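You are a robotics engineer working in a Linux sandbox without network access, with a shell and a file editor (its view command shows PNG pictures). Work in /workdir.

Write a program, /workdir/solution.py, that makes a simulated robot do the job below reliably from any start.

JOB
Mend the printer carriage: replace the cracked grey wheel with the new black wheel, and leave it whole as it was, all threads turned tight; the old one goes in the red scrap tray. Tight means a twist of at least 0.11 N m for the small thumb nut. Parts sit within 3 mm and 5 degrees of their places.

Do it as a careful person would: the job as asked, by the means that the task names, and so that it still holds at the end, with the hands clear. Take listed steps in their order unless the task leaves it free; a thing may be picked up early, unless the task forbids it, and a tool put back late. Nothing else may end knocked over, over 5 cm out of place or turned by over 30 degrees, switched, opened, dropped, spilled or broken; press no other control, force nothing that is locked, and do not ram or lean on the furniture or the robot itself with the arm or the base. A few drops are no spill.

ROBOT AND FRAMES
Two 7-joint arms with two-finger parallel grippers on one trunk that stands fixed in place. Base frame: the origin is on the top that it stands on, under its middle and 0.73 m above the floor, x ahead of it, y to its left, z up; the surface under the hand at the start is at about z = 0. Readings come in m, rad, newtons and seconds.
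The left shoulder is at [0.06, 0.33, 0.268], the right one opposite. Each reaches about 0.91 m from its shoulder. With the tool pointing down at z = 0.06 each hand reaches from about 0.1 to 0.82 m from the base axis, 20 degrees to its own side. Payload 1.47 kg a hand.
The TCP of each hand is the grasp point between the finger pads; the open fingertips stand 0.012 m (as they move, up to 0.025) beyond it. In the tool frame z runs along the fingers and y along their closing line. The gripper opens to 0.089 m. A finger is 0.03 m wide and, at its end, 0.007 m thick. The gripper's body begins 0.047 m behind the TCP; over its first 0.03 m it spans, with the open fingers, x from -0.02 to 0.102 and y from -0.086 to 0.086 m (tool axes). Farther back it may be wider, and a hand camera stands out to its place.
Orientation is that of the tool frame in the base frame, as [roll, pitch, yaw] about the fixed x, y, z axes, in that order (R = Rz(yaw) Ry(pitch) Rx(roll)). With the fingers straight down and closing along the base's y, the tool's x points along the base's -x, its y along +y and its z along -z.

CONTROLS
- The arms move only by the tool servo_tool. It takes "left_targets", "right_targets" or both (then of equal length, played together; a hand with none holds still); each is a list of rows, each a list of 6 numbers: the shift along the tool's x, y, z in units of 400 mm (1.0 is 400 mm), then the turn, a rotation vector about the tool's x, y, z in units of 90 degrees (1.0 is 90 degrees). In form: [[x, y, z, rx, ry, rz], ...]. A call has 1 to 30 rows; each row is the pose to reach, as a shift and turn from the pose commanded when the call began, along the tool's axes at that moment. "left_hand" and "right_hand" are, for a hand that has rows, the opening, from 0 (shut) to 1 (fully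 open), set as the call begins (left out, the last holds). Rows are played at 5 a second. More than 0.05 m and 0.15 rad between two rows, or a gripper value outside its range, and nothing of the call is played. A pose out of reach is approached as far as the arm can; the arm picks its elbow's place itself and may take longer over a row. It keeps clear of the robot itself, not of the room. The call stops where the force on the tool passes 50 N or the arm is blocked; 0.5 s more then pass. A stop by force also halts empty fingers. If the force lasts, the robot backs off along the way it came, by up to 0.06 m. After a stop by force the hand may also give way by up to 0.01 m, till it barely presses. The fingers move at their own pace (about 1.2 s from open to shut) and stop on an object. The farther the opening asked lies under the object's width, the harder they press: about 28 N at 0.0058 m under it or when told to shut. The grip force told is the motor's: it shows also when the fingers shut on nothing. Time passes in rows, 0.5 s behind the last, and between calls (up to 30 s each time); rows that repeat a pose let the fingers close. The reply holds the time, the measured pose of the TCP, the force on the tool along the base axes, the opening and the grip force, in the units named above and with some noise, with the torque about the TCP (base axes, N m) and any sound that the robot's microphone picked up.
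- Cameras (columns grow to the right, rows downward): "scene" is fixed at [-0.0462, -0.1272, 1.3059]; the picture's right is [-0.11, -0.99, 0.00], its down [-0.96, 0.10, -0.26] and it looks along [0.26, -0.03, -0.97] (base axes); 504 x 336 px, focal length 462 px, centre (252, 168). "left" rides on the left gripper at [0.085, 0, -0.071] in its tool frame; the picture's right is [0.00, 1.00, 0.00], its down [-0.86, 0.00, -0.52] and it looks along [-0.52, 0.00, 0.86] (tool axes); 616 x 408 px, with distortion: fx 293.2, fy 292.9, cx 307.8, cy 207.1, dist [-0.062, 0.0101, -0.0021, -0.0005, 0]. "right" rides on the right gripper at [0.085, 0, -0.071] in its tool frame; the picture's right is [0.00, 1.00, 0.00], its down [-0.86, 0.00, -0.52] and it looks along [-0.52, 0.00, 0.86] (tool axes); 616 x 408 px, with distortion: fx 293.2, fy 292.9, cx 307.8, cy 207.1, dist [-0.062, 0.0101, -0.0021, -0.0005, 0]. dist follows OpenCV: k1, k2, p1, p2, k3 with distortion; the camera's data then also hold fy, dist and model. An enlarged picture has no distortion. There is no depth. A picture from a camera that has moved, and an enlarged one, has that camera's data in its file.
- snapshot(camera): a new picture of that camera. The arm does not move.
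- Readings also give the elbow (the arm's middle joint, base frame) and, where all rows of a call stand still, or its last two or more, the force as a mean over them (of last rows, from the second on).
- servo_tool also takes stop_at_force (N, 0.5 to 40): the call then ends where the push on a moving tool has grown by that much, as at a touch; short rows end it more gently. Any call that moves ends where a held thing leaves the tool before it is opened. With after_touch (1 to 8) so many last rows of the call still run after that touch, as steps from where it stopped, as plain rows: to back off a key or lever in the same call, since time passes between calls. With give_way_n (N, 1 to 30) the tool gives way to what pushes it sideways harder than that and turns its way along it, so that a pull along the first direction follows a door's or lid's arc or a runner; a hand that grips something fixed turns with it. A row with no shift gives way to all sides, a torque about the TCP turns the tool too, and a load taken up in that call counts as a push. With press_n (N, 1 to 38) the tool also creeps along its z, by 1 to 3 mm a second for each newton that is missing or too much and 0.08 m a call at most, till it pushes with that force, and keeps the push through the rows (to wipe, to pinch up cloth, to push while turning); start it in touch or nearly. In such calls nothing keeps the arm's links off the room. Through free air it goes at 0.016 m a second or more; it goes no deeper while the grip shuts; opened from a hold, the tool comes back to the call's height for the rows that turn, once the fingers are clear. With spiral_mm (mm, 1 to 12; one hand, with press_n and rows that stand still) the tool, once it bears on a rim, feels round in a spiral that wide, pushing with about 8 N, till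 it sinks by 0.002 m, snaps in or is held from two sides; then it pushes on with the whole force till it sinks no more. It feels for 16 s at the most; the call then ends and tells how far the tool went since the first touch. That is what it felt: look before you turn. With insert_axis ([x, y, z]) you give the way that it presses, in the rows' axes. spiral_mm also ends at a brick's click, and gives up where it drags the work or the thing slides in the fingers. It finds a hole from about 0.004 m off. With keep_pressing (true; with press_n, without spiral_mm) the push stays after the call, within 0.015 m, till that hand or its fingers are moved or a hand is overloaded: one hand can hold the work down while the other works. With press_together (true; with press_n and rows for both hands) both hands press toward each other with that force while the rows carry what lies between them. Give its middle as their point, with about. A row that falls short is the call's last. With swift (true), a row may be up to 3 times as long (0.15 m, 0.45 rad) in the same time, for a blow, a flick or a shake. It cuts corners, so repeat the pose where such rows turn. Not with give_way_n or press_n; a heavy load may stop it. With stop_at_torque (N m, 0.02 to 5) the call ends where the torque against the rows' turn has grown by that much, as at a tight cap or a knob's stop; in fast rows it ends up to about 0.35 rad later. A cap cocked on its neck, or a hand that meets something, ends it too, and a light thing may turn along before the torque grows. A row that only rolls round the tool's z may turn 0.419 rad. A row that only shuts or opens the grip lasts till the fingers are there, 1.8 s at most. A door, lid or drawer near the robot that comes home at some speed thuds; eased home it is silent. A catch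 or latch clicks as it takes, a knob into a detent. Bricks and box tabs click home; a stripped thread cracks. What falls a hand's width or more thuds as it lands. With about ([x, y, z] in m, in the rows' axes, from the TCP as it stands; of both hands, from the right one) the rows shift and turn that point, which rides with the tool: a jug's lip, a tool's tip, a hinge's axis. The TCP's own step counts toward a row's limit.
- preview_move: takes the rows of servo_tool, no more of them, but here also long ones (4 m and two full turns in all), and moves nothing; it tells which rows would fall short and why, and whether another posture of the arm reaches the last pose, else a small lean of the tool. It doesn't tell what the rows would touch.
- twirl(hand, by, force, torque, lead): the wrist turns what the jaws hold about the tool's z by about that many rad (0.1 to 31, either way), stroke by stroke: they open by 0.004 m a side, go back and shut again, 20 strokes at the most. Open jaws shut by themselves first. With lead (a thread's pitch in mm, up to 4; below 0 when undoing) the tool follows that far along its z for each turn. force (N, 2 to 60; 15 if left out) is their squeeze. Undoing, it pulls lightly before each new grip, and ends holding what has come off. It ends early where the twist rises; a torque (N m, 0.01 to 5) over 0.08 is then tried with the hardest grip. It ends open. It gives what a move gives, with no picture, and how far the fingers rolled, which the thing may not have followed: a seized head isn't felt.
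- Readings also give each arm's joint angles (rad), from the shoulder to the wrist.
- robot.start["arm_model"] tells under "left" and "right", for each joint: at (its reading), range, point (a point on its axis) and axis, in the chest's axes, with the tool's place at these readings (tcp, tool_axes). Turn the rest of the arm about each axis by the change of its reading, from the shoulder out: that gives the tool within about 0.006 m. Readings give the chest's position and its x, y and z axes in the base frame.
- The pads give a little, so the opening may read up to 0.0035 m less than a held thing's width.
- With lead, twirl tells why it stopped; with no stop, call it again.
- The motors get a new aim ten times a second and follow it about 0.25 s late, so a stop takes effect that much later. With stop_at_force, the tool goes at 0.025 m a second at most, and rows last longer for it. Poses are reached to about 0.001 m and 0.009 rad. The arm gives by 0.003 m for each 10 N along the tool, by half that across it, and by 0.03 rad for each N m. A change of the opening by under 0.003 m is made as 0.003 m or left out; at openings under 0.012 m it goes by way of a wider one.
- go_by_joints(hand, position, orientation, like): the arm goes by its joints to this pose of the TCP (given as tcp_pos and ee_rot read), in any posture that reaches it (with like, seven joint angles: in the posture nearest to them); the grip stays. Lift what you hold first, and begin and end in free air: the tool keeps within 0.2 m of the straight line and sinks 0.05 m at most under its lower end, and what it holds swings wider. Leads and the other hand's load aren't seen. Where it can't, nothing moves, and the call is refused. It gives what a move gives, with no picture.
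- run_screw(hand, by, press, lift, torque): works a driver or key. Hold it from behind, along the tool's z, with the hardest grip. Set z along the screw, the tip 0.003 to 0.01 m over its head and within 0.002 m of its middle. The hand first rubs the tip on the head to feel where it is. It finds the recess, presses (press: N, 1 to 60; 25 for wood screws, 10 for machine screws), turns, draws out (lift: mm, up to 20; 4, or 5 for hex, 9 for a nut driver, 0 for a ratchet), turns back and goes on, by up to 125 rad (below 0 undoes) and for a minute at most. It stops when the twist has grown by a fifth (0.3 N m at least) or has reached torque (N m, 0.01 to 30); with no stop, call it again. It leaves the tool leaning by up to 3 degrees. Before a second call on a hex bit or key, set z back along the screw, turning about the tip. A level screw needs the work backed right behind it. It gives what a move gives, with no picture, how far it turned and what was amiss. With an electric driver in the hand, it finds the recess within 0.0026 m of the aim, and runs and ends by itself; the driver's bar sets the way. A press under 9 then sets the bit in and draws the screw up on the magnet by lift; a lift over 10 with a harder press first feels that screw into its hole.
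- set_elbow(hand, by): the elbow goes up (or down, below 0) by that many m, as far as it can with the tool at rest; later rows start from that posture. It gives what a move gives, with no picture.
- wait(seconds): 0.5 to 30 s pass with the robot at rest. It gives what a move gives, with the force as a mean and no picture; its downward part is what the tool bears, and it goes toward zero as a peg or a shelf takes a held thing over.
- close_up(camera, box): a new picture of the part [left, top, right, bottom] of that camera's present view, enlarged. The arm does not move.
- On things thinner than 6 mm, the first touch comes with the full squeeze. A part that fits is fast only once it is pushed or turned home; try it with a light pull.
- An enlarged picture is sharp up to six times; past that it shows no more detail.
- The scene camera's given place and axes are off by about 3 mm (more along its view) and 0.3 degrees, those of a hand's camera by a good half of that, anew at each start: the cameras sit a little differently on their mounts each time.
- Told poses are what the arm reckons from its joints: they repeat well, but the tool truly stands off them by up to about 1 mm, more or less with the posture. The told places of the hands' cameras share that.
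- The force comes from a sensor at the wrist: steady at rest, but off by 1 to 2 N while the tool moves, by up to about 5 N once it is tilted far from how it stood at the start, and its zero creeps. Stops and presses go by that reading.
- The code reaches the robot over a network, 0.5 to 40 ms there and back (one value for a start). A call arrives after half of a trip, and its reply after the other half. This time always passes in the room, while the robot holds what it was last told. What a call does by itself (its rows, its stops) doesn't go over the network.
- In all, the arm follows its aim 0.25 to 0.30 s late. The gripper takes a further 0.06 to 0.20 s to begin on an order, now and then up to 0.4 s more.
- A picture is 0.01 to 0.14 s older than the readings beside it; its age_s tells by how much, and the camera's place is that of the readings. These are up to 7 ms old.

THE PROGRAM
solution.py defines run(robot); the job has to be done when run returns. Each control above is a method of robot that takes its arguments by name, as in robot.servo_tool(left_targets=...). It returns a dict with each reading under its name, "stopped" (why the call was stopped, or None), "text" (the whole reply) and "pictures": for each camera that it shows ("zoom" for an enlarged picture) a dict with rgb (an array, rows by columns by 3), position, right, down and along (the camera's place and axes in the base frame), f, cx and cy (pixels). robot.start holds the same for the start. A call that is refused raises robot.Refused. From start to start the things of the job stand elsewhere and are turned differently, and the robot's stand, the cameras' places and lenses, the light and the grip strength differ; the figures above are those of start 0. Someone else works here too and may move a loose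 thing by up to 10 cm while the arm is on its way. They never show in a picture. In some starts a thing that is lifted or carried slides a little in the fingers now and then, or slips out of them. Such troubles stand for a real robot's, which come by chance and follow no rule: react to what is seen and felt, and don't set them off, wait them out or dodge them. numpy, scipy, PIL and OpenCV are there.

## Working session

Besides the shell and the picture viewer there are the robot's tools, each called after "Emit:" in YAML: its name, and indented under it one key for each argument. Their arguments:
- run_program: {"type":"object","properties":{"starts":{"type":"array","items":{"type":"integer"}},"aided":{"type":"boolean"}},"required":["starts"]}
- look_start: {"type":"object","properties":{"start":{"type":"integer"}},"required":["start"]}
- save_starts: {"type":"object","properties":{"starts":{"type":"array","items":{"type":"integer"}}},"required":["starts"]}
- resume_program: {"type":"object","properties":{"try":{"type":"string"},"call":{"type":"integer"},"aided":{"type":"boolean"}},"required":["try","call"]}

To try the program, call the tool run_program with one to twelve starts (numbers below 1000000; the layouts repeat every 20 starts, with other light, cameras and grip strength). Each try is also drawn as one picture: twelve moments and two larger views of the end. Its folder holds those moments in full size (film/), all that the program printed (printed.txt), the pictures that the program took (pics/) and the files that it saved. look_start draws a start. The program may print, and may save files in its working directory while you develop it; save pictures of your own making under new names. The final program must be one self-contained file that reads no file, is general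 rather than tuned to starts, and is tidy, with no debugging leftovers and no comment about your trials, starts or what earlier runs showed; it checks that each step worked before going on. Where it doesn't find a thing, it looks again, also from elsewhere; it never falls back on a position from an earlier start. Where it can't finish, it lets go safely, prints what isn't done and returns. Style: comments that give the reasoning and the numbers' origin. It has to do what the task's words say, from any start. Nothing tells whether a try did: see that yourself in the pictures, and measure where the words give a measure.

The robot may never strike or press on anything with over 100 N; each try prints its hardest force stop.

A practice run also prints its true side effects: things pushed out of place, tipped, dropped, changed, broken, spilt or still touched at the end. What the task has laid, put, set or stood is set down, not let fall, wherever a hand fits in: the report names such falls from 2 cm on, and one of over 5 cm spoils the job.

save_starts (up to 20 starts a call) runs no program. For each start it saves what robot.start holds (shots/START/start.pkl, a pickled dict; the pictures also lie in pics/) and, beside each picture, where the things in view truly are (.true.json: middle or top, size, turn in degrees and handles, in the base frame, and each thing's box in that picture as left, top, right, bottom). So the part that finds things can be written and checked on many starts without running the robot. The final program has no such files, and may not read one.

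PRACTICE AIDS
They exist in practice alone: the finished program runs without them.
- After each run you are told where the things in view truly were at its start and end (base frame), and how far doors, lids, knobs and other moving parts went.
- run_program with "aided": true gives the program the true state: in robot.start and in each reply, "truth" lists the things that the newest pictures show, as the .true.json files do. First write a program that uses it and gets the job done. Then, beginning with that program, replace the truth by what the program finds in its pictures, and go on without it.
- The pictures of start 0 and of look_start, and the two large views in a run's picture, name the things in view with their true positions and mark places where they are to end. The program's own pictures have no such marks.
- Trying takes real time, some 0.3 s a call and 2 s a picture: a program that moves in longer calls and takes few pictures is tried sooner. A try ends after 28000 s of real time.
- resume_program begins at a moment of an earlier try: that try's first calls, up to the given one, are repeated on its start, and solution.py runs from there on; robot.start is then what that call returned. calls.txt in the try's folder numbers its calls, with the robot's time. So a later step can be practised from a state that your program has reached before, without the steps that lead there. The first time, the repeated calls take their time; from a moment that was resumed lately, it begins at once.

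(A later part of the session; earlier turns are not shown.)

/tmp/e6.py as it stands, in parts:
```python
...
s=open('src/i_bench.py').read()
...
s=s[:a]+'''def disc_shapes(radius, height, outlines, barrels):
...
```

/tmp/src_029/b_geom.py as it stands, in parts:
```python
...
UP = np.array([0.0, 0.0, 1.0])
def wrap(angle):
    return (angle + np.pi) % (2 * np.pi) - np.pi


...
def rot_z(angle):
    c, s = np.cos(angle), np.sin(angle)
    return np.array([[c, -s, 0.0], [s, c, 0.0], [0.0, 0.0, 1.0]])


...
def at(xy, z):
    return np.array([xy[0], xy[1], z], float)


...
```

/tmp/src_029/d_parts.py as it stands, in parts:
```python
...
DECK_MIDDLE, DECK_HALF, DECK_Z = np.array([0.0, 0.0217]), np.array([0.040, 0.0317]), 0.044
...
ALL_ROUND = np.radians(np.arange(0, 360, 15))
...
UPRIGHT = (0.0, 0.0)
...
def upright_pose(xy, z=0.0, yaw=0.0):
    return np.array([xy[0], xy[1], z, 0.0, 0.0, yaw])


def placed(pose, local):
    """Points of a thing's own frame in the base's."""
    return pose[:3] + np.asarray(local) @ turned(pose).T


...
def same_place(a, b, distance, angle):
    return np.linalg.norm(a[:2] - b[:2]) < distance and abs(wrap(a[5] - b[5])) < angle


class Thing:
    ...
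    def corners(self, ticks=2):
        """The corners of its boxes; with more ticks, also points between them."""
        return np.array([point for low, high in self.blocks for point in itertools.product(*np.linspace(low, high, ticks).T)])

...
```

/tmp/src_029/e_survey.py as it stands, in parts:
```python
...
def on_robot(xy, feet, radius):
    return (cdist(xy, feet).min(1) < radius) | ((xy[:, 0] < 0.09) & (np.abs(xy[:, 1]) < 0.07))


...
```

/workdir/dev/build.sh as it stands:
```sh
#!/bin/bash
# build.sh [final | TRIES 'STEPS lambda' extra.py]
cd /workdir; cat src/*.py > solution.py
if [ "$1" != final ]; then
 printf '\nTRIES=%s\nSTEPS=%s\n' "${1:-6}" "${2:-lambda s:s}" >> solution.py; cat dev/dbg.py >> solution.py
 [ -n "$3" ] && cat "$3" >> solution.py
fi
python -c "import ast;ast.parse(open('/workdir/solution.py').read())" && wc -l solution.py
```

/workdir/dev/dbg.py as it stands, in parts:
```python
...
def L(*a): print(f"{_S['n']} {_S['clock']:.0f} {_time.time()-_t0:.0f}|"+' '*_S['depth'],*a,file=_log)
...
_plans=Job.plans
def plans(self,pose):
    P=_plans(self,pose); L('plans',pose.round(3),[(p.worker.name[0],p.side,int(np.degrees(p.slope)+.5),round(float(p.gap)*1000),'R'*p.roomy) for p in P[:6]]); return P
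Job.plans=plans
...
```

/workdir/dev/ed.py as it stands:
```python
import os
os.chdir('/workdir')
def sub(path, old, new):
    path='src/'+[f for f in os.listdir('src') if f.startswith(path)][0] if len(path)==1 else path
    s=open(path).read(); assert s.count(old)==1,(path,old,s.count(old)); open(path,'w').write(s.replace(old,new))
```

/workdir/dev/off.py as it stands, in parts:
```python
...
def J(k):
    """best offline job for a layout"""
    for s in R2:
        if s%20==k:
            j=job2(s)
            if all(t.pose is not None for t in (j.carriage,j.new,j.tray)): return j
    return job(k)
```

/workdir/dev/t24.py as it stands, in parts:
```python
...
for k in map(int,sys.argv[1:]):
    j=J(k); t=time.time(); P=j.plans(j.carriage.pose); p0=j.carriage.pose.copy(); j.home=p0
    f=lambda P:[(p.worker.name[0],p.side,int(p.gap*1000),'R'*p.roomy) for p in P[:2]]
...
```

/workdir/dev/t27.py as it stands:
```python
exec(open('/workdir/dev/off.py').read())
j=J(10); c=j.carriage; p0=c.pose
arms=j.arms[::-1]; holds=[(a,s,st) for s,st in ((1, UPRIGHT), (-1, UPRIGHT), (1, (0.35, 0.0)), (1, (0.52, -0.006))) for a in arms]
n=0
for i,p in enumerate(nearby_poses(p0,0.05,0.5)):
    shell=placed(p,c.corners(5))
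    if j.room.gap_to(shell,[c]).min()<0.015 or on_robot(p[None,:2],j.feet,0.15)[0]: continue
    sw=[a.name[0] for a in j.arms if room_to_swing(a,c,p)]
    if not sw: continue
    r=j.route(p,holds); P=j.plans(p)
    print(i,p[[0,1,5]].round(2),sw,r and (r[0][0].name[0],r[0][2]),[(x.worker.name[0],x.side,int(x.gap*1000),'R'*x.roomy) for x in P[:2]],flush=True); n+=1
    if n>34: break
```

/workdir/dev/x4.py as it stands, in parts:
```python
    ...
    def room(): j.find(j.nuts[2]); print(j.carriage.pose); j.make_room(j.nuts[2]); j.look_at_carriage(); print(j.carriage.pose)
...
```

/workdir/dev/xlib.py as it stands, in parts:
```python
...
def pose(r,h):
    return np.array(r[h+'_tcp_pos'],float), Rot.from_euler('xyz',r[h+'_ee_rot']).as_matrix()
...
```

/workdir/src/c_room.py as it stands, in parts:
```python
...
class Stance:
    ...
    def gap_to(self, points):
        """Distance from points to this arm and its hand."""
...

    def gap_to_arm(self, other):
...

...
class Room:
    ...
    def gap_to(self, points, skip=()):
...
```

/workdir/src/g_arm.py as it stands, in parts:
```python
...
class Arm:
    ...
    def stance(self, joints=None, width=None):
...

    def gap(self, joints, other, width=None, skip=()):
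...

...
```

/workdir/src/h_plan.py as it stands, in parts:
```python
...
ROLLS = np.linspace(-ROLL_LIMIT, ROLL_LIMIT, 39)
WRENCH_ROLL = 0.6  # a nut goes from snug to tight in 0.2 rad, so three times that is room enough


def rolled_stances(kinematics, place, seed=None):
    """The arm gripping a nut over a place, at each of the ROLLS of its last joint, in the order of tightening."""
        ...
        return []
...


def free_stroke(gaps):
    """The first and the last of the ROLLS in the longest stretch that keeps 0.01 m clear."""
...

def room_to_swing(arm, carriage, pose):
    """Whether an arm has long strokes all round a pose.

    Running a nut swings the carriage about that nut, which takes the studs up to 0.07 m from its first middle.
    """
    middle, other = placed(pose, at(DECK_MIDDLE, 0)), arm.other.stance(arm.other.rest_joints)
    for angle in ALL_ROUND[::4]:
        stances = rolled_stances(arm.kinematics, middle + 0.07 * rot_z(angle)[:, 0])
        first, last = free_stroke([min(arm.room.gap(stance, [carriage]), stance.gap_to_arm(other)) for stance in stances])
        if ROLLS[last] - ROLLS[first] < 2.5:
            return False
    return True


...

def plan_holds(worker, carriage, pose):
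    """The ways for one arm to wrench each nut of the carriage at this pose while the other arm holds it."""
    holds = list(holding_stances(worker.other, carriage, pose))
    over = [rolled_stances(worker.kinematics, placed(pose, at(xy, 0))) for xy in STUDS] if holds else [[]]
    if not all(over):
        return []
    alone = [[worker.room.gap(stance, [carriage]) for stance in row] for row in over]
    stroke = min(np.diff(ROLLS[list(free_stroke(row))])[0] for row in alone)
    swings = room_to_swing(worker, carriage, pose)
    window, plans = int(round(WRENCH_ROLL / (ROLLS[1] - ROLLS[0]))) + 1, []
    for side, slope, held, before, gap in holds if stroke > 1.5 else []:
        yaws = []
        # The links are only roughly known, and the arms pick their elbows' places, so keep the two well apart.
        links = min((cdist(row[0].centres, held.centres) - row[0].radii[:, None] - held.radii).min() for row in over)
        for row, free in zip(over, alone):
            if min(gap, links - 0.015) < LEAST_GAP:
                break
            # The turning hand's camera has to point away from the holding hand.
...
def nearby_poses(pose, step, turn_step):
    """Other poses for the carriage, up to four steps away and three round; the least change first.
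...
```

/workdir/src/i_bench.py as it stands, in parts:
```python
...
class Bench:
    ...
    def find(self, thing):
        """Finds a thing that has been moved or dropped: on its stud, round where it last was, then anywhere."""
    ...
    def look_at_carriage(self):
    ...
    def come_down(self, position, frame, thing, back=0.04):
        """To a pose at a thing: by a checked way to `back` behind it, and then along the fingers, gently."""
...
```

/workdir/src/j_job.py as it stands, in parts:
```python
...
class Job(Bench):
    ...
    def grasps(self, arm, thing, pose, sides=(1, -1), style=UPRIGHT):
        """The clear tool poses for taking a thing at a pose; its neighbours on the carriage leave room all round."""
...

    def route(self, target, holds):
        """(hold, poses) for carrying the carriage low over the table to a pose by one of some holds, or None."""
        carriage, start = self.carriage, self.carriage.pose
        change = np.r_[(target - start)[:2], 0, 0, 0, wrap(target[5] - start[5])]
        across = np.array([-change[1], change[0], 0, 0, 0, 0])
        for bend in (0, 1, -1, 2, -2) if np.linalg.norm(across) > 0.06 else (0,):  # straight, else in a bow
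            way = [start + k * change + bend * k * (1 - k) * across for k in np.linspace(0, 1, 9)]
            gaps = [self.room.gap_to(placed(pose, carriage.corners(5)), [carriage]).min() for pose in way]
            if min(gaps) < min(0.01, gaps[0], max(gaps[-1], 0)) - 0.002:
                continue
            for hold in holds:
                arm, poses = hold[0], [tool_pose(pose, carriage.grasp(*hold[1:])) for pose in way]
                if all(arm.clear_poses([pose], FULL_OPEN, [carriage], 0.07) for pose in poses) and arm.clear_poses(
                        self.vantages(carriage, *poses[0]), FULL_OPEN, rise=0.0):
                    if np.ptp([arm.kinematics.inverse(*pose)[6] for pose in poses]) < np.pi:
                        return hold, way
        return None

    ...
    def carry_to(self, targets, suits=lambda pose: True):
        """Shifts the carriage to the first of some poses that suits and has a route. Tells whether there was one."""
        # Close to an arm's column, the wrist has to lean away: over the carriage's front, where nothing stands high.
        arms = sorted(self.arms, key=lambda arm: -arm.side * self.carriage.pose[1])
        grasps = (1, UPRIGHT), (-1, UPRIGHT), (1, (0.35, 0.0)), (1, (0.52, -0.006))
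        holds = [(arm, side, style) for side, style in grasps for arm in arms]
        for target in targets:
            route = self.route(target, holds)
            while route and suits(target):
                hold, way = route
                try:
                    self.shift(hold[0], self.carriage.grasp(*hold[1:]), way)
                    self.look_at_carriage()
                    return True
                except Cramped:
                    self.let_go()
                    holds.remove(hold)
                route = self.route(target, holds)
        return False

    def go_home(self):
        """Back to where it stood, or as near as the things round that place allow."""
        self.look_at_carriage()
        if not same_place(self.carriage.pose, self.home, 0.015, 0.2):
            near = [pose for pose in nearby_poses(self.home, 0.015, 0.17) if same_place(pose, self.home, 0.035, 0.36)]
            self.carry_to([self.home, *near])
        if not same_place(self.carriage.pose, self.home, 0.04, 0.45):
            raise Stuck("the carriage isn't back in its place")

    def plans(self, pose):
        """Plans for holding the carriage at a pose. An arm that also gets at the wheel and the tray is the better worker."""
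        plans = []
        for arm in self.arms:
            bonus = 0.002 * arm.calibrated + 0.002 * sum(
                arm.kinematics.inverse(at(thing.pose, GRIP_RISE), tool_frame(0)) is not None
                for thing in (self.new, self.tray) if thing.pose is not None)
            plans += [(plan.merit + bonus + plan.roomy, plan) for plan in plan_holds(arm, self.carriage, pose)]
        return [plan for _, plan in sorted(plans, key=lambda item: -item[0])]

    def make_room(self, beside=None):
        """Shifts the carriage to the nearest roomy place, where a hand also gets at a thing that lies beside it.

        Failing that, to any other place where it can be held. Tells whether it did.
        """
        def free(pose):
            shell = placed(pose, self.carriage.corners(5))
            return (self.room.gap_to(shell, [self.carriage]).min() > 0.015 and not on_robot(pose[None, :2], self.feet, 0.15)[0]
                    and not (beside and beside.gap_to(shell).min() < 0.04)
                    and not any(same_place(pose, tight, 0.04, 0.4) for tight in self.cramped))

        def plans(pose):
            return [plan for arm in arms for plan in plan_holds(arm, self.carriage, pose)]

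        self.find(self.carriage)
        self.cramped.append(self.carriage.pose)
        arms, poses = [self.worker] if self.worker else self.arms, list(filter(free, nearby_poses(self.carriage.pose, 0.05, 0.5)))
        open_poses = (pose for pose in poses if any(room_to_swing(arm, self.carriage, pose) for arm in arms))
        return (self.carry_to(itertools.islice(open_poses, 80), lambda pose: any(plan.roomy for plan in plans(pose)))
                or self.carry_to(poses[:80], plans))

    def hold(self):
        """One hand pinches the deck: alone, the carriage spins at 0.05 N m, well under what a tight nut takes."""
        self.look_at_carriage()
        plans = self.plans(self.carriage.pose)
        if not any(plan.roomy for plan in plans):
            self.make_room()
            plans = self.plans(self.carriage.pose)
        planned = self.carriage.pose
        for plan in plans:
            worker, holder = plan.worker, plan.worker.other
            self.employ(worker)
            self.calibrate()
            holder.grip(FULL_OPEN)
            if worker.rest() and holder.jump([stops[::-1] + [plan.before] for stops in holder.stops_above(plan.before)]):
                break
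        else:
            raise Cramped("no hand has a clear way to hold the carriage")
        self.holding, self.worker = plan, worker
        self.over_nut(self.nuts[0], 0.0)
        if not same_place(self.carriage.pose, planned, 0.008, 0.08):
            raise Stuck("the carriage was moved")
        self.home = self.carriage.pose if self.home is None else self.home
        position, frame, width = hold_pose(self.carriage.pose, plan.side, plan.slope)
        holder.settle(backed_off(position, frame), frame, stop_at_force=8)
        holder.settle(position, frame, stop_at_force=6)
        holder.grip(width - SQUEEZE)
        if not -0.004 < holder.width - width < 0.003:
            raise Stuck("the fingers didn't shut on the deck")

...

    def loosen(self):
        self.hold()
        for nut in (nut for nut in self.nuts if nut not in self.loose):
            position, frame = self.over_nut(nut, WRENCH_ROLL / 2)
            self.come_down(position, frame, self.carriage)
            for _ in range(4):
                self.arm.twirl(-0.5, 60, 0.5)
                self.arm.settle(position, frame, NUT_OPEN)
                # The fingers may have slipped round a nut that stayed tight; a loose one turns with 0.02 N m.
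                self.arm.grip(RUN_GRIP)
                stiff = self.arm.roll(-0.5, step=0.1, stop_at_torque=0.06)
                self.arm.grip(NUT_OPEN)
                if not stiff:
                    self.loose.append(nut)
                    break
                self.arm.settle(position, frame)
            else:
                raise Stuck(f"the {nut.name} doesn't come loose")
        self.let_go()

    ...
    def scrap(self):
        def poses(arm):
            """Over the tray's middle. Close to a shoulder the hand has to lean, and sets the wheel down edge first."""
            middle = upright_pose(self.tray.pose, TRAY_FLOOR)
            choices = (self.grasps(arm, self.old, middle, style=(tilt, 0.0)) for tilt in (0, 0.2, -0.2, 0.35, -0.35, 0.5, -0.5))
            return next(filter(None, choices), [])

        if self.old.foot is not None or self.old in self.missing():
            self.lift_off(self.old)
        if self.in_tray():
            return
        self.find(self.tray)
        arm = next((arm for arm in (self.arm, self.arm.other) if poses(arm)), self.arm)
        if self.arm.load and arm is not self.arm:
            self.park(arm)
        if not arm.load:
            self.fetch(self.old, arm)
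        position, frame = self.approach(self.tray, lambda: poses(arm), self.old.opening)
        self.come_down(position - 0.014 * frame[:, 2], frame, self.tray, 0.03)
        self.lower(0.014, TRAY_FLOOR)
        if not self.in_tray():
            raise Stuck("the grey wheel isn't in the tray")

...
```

```bash
cd /workdir; wc -l src/j_job.py dev/t27.py; grep -n "def lower\|def carry_to\|barred" src/*.py | cut -c1-110; cat > dev/t28.py <<'E'
exec(open('/workdir/dev/off.py').read())
j=J(10); c=j.carriage; p0=c.pose
print(p0, j.tray.pose, j.new.pose, [t.name for t in j.things if t.pose is not None])
P=nearby_poses(p0,0.05,0.5); n=[0,0,0]
for p in P:
    shell=placed(p,c.corners(5))
    if j.room.gap_to(shell,[c]).min()<0.015: continue
    n[0]+=1
    if on_robot(p[None,:2],j.feet,0.15)[0]: continue
    n[1]+=1
print(len(P),n)
for xy in ((0.3,-0.2),(0.27,-0.22),(0.32,-0.15),(0.33,-0.05),(0.3,-0.29),(0.25,-0.2)):
    p=upright_pose(xy,0,p0[5]); mid=placed(p,at(DECK_MIDDLE,0))
    for a in j.arms:
        o=a.other.stance(a.other.rest_joints); out=[]
        for ang in ALL_ROUND[::4]:
            S=rolled_stances(a.kinematics,mid+0.07*rot_z(ang)[:,0]); f,l=free_stroke([min(j.room.gap(s,[c]),s.gap_to_arm(o)) for s in S]); out.append(round(float(ROLLS[l]-ROLLS[f]),1))
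        print(xy,a.name,out)
E
timeout 300 python dev/t28.py
```

```text
  602 src/j_job.py
   12 dev/t27.py
  614 total
src/g_arm.py:30:        self.barred = []               # tool poses that the robot wouldn't go to
src/g_arm.py:138:            self.barred.append((position, frame))
src/g_arm.py:182:            if any(np.linalg.norm(position - p) < 0.02 and frame[:, 2] @ f[:, 2] > np.cos(0.1
src/j_job.py:128:    def lower(self, margin, level):
src/j_job.py:208:    def carry_to(self, targets, suits=lambda pose: True):
[ 0.203 -0.241  0.     0.     0.     3.303] [ 0.237 -0.093  0.     0.     0.     1.99 ] [0.152 0.045 0.    0.    0.    0.   ] ['carriage', 'scrap tray', 'black wheel']
566 [278, 126, 0]
(0.3, -0.2) left [0.9, 5.6, 5.6, 1.2, 5.6, 5.6]
(0.3, -0.2) right [0.9, 5.6, 5.6, 5.6, 5.6, 5.6]
(0.27, -0.22) left [5.6, 5.6, 5.6, 0.0, 0.1, 5.6]
(0.27, -0.22) right [5.6, 5.6, 5.6, 0.0, 0.0, 5.6]
(0.32, -0.15) left [0.3, 5.6, 5.6, 5.6, 5.6, 5.6]
(0.32, -0.15) right [0.3, 5.6, 5.6, 5.6, 5.6, 5.6]
(0.33, -0.05) left [1.2, 5.6, 5.6, 5.6, 5.6, 5.6]
(0.33, -0.05) right [1.2, 5.6, 5.6, 5.6, 5.6, 5.6]
(0.3, -0.29) left [0.4, 5.6, 5.6, 0.0, 0.0, 0.0]
(0.3, -0.29) right [0.3, 5.6, 5.6, 0.0, 5.6, 1.5]
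(0.25, -0.2) left [5.6, 5.6, 5.6, 0.0, 0.0, 5.6]
(0.25, -0.2) right [5.6, 5.6, 5.6, 0.0, 0.0, 5.6]
```

```bash
cd /workdir; python - <<'E'
exec(open('/workdir/dev/ed.py').read())
sub('h','''def room_to_swing(arm, carriage, pose):
    """Whether an arm has long strokes all round a pose.

    Running a nut swings the carriage about that nut, which takes the studs up to 0.07 m from its first middle.
    """
''','''def room_to_swing(arm, carriage, pose, swing):
    """Whether an arm has long strokes all round a pose, `swing` m from the carriage's middle."""
''')
sub('h','middle + 0.07 * rot_z(angle)','middle + swing * rot_z(angle)')
sub('h','''WRENCH_ROLL = 0.6  # a nut goes from snug to tight in 0.2 rad, so three times that is room enough
''','''WRENCH_ROLL = 0.6  # a nut goes from snug to tight in 0.2 rad, so three times that is room enough
SWING = 0.07       # running a nut swings the carriage about it, which takes the studs this far from its first middle
''')
sub('h','''def plan_holds(worker, carriage, pose):
    """The ways for one arm to wrench each nut of the carriage at this pose while the other arm holds it."""''',
'''def plan_holds(worker, carriage, pose, swing=0.0):
    """The ways for one arm to wrench each nut of the carriage at this pose while the other arm holds it.

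    A roomy one has clearance to spare, and lets the carriage swing that far.
    """''')
sub('h','''    swings = room_to_swing(worker, carriage, pose)
''','''    swings = room_to_swing(worker, carriage, pose, swing)
''')
sub('j','''    def plans(self, pose):''','''    def plans(self, swing):''')
sub('j','''"""Plans for holding the carriage at a pose. An arm that also gets at the wheel and the tray is the better worker."""''',
'''"""Plans for holding the carriage, roomy ones first. An arm that gets at the wheel and the tray is the better worker."""''')
sub('j','''for plan in plan_holds(arm, self.carriage, pose)]
        return [plan for _''','''for plan in plan_holds(arm, self.carriage, self.carriage.pose, swing)]
        return [plan for _''')
s=open('src/j_job.py').read()
a=s.index('    def make_room(self'); b=s.index('        planned = self.carriage.pose')
s=s[:a]+'''    def make_room(self, beside=None):
        """Shifts the carriage to the nearest place that is as roomy as can be had, and clear of a thing beside it."""
        carriage, arms = self.carriage, [self.worker] if self.worker else self.arms

        def free(pose):
            shell = placed(pose, carriage.corners(5))
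            return (self.room.gap_to(shell, [carriage]).min() > 0.015 and not on_robot(pose[None, :2], self.feet, 0.15)[0]
                    and not (beside and beside.gap_to(shell).min() < 0.04)
                    and not any(same_place(pose, tight, 0.04, 0.4) for tight in self.cramped))

        def suits(pose):
            return any(plan.roomy or not swing for arm in arms for plan in plan_holds(arm, carriage, pose, swing))

        self.find(carriage)
        self.cramped.append(carriage.pose)
        poses = list(filter(free, nearby_poses(carriage.pose, 0.05, 0.5)))
        for swing in (SWING, 0.05, 0.0):
            open_poses = (pose for pose in poses if any(room_to_swing(arm, carriage, pose, swing) for arm in arms))
            if self.carry_to(itertools.islice(open_poses, 60), suits):
                return

    def hold(self, swing=0.0):
        """One hand pinches the deck: alone, the carriage spins at 0.05 N m, well under what a tight nut takes."""
        self.look_at_carriage()
        plans = self.plans(swing)
        if not any(plan.roomy for plan in plans):
            self.make_room()
            plans = self.plans(swing)
'''+s[b:]
open('src/j_job.py','w').write(s)
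sub('j','''    def loosen(self):
        self.hold()''','''    def loosen(self):
        self.hold(SWING)''')
sub('j','''            choices = (self.grasps(arm, self.old, middle, style=(tilt, 0.0)) for tilt in (0, 0.2, -0.2, 0.35, -0.35, 0.5, -0.5))
            return next(filter(None, choices), [])
''','''            for tilt in (0, 0.2, -0.2, 0.35, -0.35, 0.5, -0.5):
                yield from self.grasps(arm, self.old, middle, style=(tilt, 0.0))
''')
sub('j','''(self.arm, self.arm.other) if poses(arm)), self.arm)''','''(self.arm, self.arm.other) if any(poses(arm))), self.arm)''')
sub('dev/dbg.py',"""def plans(self,pose):
    P=_plans(self,pose); L('plans',pose.round(3),""","""def plans(self,swing):
    P=_plans(self,swing); L('plans',self.carriage.pose.round(3),""")
s=open('dev/t24.py').read().replace('j.plans(j.carriage.pose)','j.plans(SWING)'); open('dev/t24.py','w').write(s)
E
(timeout 500 python dev/t24.py 10 6 > /tmp/a.txt 2>&1 &  timeout 500 python dev/t24.py 4 14 16 11 > /tmp/b.txt 2>&1; wait); cat /tmp/a.txt /tmp/b.txt; sed -n '/    def scrap/,/    def thread_on/p' src/j_job.py
```

```text
10 [ 0.2  -0.24  3.3 ] [] -> None [ 0.31 -0.19  2.8 ] [('r', 2, 10, ''), ('r', 2, 10, '')] 59s home [0. 0. 0.] ['l', 'l'] tray xxxxxxx xxxxxxx
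6 [ 0.33 -0.16  4.41] [('r', 1, 8, ''), ('r', 1, 8, '')] -> None [ 0.28 -0.11  4.41] [('l', 1, 7, 'R'), ('r', 0, 10, 'R')] 7s home [0. 0. 0.] ['r', 'r'] tray xxxx.xx xxxxxxx
4 [ 0.25 -0.3   5.99] [('l', 1, 4, '')] -> None [ 0.3  -0.2   5.99] [('r', 0, 10, 'R'), ('r', 0, 10, '')] 18s home [0. 0. 0.] ['l', 'l'] tray xxxxxxx xxxxxxx
14 [ 0.12 -0.12  4.71] [] -> None [ 0.17 -0.07  4.71] [('r', 0, 10, 'R'), ('r', 0, 10, 'R')] 12s home [0. 0. 0.] ['r', 'r'] tray xxxxxxx xxxxxxx
16 [0.21 0.16 3.91] [] -> None [0.26 0.16 3.91] [('l', 2, 10, 'R'), ('l', 2, 10, 'R')] 20s home [0. 0. 0.] ['l', 'l'] tray xxxxxxx xxxxxxx
11 [ 0.15  0.   -1.57] [('l', 3, 7, ''), ('r', 3, 6, '')] -> None [ 0.2   0.01 -2.07] [('r', 3, 6, 'R'), ('r', 3, 6, 'R')] 21s home [ 0. -0.  0.] ['l', 'l'] tray xxxxxxx xxxxxxx
    def scrap(self):
        def poses(arm):
            """Over the tray's middle. Close to a shoulder the hand has to lean, and sets the wheel down edge first."""
            middle = upright_pose(self.tray.pose, TRAY_FLOOR)
            for tilt in (0, 0.2, -0.2, 0.35, -0.35, 0.5, -0.5):
                yield from self.grasps(arm, self.old, middle, style=(tilt, 0.0))

        if self.old.foot is not None or self.old in self.missing():
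            self.lift_off(self.old)
        if self.in_tray():
            return
        self.find(self.tray)
        arm = next((arm for arm in (self.arm, self.arm.other) if any(poses(arm))), self.arm)
        if self.arm.load and arm is not self.arm:
            self.park(arm)
        if not arm.load:
            self.fetch(self.old, arm)
        position, frame = self.approach(self.tray, lambda: poses(arm), self.old.opening)
        self.come_down(position - 0.014 * frame[:, 2], frame, self.tray, 0.03)
        self.lower(0.014, TRAY_FLOOR)
        if not self.in_tray():
            raise Stuck("the grey wheel isn't in the tray")

    def thread_on(self, part, foot):
```

```bash
cd /workdir; python - <<'E'
exec(open('/workdir/dev/ed.py').read())
sub('j','self.come_down(position - 0.014 * frame[:, 2], frame, self.tray, 0.03)','self.come_down(position + 0.014 * UP, frame, self.tray, 0.03)')
sub('j','''    def route(self, target, holds):
        """(hold, poses) for carrying the carriage low over the table to a pose by one of some holds, or None."""
        carriage, start = self.carriage, self.carriage.pose
''','''    def carrying_holds(self):
        """(arm, side, style), the nearer arm first. Close to a shoulder the hand leans: over the carriage's low front."""
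        arms = sorted(self.arms, key=lambda arm: -arm.side * self.carriage.pose[1])
        grasps = (1, UPRIGHT), (-1, UPRIGHT), (1, (0.35, 0.0)), (1, (0.52, -0.006))
        return [(arm, side, style) for side, style in grasps for arm in arms]

    def route(self, start, target, holds):
        """(hold, poses) for carrying the carriage low over the table by one of some holds, or None."""
        carriage = self.carriage
''')
sub('j','''        # Close to an arm's column, the wrist has to lean away: over the carriage's front, where nothing stands high.
        arms = sorted(self.arms, key=lambda arm: -arm.side * self.carriage.pose[1])
        grasps = (1, UPRIGHT), (-1, UPRIGHT), (1, (0.35, 0.0)), (1, (0.52, -0.006))
        holds = [(arm, side, style) for side, style in grasps for arm in arms]
        for target in targets:
            route = self.route(target, holds)
            while route and suits(target):
''','''        holds = self.carrying_holds()
        for target in targets:
            while (route := self.route(self.carriage.pose, target, holds)) and suits(target):
''')
sub('j','''                    holds.remove(hold)
                route = self.route(target, holds)
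        return False
''','''                    holds.remove(hold)
        return False

    def free_poses(self):
        """Other poses at which the carriage would stand clear of everything, the nearest first."""
        return [pose for pose in nearby_poses(self.carriage.pose, 0.05, 0.5) if not on_robot(pose[None, :2], self.feet, 0.15)[0]
                and self.room.gap_to(placed(pose, self.carriage.corners(5)), [self.carriage]).min() > 0.015]
''')
sub('j','''        if not same_place(self.carriage.pose, self.home, 0.015, 0.2):
            near = [pose for pose in nearby_poses(self.home, 0.015, 0.17) if same_place(pose, self.home, 0.035, 0.36)]
            self.carry_to([self.home, *near])
''','''        near = [self.home] + [pose for pose in nearby_poses(self.home, 0.015, 0.17) if same_place(pose, self.home, 0.03, 0.36)]
        if not same_place(self.carriage.pose, self.home, 0.015, 0.2) and not self.carry_to(near):
            # No one hold does for both ends, so it goes by way of a pose at which the hand can take it anew.
            if self.carry_to(self.free_poses()[:100], lambda pose: self.route(pose, self.home, self.carrying_holds())):
                self.carry_to(near)
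''')
sub('j','''        def free(pose):
            shell = placed(pose, carriage.corners(5))
            return (self.room.gap_to(shell, [carriage]).min() > 0.015 and not on_robot(pose[None, :2], self.feet, 0.15)[0]
                    and not (beside and beside.gap_to(shell).min() < 0.04)
                    and not any(same_place(pose, tight, 0.04, 0.4) for tight in self.cramped))

''','')
sub('j','''        poses = list(filter(free, nearby_poses(carriage.pose, 0.05, 0.5)))
''','''        poses = [pose for pose in self.free_poses() if not any(same_place(pose, tight, 0.04, 0.4) for tight in self.cramped)
                 and not (beside and beside.gap_to(placed(pose, carriage.corners(5))).min() < 0.04)]
''')
E
cat > dev/t29.py <<'E'
exec(open('/workdir/dev/off.py').read())
rng=np.random.default_rng(1)
for k in map(int,sys.argv[1:]):
    j=J(k); p0=j.carriage.pose.copy(); j.home=p0
    j.find=lambda t:None; j.look_at_carriage=lambda:None; used=[]
    def shift(arm,grasp,way): j.carriage.pose=way[-1]; used.append(arm.name[0])
    j.shift=shift
    if not any(p.roomy for p in j.plans(SWING)): j.make_room()
    work=j.carriage.pose; j.worker=j.plans(SWING)[0].worker; j.new.pose=None
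    for n in range(5):
        used.clear(); t=time.time(); j.cramped=[]
        mid=placed(work,at(DECK_MIDDLE,0))+np.r_[rng.normal(0,0.017,2),0]; yaw=work[5]+rng.uniform(-1.4,1.4)
        j.carriage.pose=upright_pose(mid-rot_z(yaw)@at(DECK_MIDDLE,0),0,yaw); s=f'{k} {j.carriage.pose[[0,1,5]].round(2)}'
        P=j.plans(0.0)
        if not any(p.roomy for p in P): j.make_room(); P=j.plans(0.0); s+=f' -> {j.carriage.pose[[0,1,5]].round(2)}'
        s+=f' {[(p.worker.name[0],int(p.gap*1000),"R"*p.roomy) for p in P[:1]]} w={j.worker.name[0]}'
        try: j.go_home(); d=j.carriage.pose-p0; s+=f' home {d[0]:.2f} {d[1]:.2f} {wrap(d[5]):.2f} {"".join(used)}'
        except Stuck as e: s+=' '+str(e)
        print(s,f'{time.time()-t:.0f}s',flush=True)
E
python --version; (timeout 560 python dev/t29.py 10 14 12 > /tmp/a.txt 2>&1 &  timeout 560 python dev/t29.py 4 17 2 16 > /tmp/b.txt 2>&1; wait); cat /tmp/a.txt /tmp/b.txt
```

```text
Python 3.13.15
10 [ 0.33 -0.19  1.81] -> [ 0.33 -0.01  0.81] [('r', 6, 'R')] w=r home 0.00 0.00 0.00 rrl 31s
10 [ 0.3  -0.18  2.59] -> [ 0.3  -0.19  2.09] [('r', 8, 'R')] w=r home 0.00 0.00 -0.00 ll 9s
10 [ 0.3  -0.18  2.94] [('r', 8, 'R')] w=r home 0.00 0.00 0.00 r 3s
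10 [ 0.32 -0.19  2.91] -> [ 0.33 -0.22  1.41] [('r', 9, 'R')] w=r home 0.00 0.00 -0.17 ll 36s
10 [ 0.31 -0.2   2.25] -> [ 0.3  -0.2   2.75] [('r', 10, 'R')] w=r home 0.00 0.00 0.00 ll 26s
14 [ 0.19 -0.06  4.44] [('r', 10, 'R')] w=r home 0.00 0.00 0.00 r 4s
14 [ 0.17 -0.09  5.41] [('r', 9, 'R')] w=r home 0.00 0.00 0.00 r 5s
14 [ 0.19 -0.07  6.05] -> [ 0.24 -0.02  6.05] [('l', 10, 'R')] w=r home 0.00 0.00 0.00 rr 15s
14 [ 0.13 -0.1   4.82] -> [ 0.18 -0.05  4.82] [('r', 10, 'R')] w=r home 0.00 0.00 0.00 rr 12s
14 [ 0.18 -0.08  6.02] -> [ 0.19 -0.09  6.52] [('l', 10, 'R')] w=r home 0.00 0.00 0.00 rr 17s
12 [ 0.36 -0.06  5.14] [('r', 9, 'R')] w=r home 0.00 0.00 0.00 r 4s
12 [ 0.37 -0.07  5.96] [('r', 10, 'R')] w=r home 0.00 0.00 0.00 r 3s
12 [ 0.37 -0.09  4.68] [('r', 10, 'R')] w=r home 0.00 0.00 0.00 r 3s
12 [ 0.38 -0.1   5.78] [('r', 10, 'R')] w=r home 0.00 0.00 0.00 r 3s
12 [ 0.36 -0.1   5.74] [('r', 10, 'R')] w=r home 0.00 0.00 0.00 r 3s
4 [ 0.29 -0.17  4.99] [('l', 8, 'R')] w=r home 0.00 0.00 0.00 l 4s
4 [ 0.27 -0.19  5.77] [('r', 10, 'R')] w=r home 0.00 0.00 0.00 l 4s
4 [ 0.29 -0.19  6.13] [('r', 10, 'R')] w=r home 0.00 0.00 0.00 l 4s
4 [ 0.31 -0.2   6.1 ] [('r', 10, 'R')] w=r home 0.00 0.00 0.00 l 3s
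4 [ 0.28 -0.2   5.44] [('r', 10, 'R')] w=r home 0.00 0.00 0.00 l 4s
17 [ 0.31 -0.04  3.86] -> [ 0.32 -0.03  3.36] [('r', 8, 'R')] w=r home 0.00 0.00 0.00 rr 10s
17 [ 0.28 -0.06  4.83] [('l', 10, 'R')] w=r home 0.00 0.00 0.00 r 5s
17 [ 0.3  -0.05  5.48] [('r', 10, 'R')] w=r home 0.00 0.00 0.00 r 3s
17 [ 0.25 -0.08  4.24] [('r', 10, 'R')] w=r home 0.00 0.00 0.00 r 3s
17 [ 0.29 -0.07  5.45] [('r', 10, 'R')] w=r home 0.00 0.00 0.00 r 3s
2 [0.54 0.02 3.3 ] [('r', 8, 'R')] w=r home 0.00 0.00 0.00 l 3s
2 [0.53 0.01 4.12] [('r', 10, 'R')] w=r home 0.00 0.00 0.00 l 5s
2 [ 0.57 -0.03  2.84] [('r', 10, 'R')] w=r home 0.00 0.00 0.00 r 4s
2 [ 0.54 -0.02  3.94] [('r', 10, 'R')] w=r home 0.00 0.00 0.00 r 4s
2 [ 0.52 -0.03  3.9 ] [('r', 9, 'R')] w=r home 0.00 0.00 0.00 r 4s
16 [0.25 0.15 4.62] [('r', 10, 'R')] w=l home 0.00 0.00 0.00 l 4s
16 [0.24 0.16 4.42] [('r', 6, 'R')] w=l home 0.00 0.00 0.00 l 3s
16 [0.26 0.13 4.76] [('l', 10, 'R')] w=l home 0.00 0.00 0.00 l 5s
16 [0.24 0.15 4.91] [('l', 10, 'R')] w=l home 0.00 0.00 0.00 l 3s
16 [0.27 0.16 3.83] [('l', 10, 'R')] w=l home 0.00 0.00 0.00 l 3s
```

```bash
cd /workdir; dev/build.sh 9 'lambda s:s'; python -m pyflakes solution.py 2>/dev/null | head; rm -rf /tmp/src_030; cp -r src /tmp/src_030
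```

```text
2363 solution.py
```

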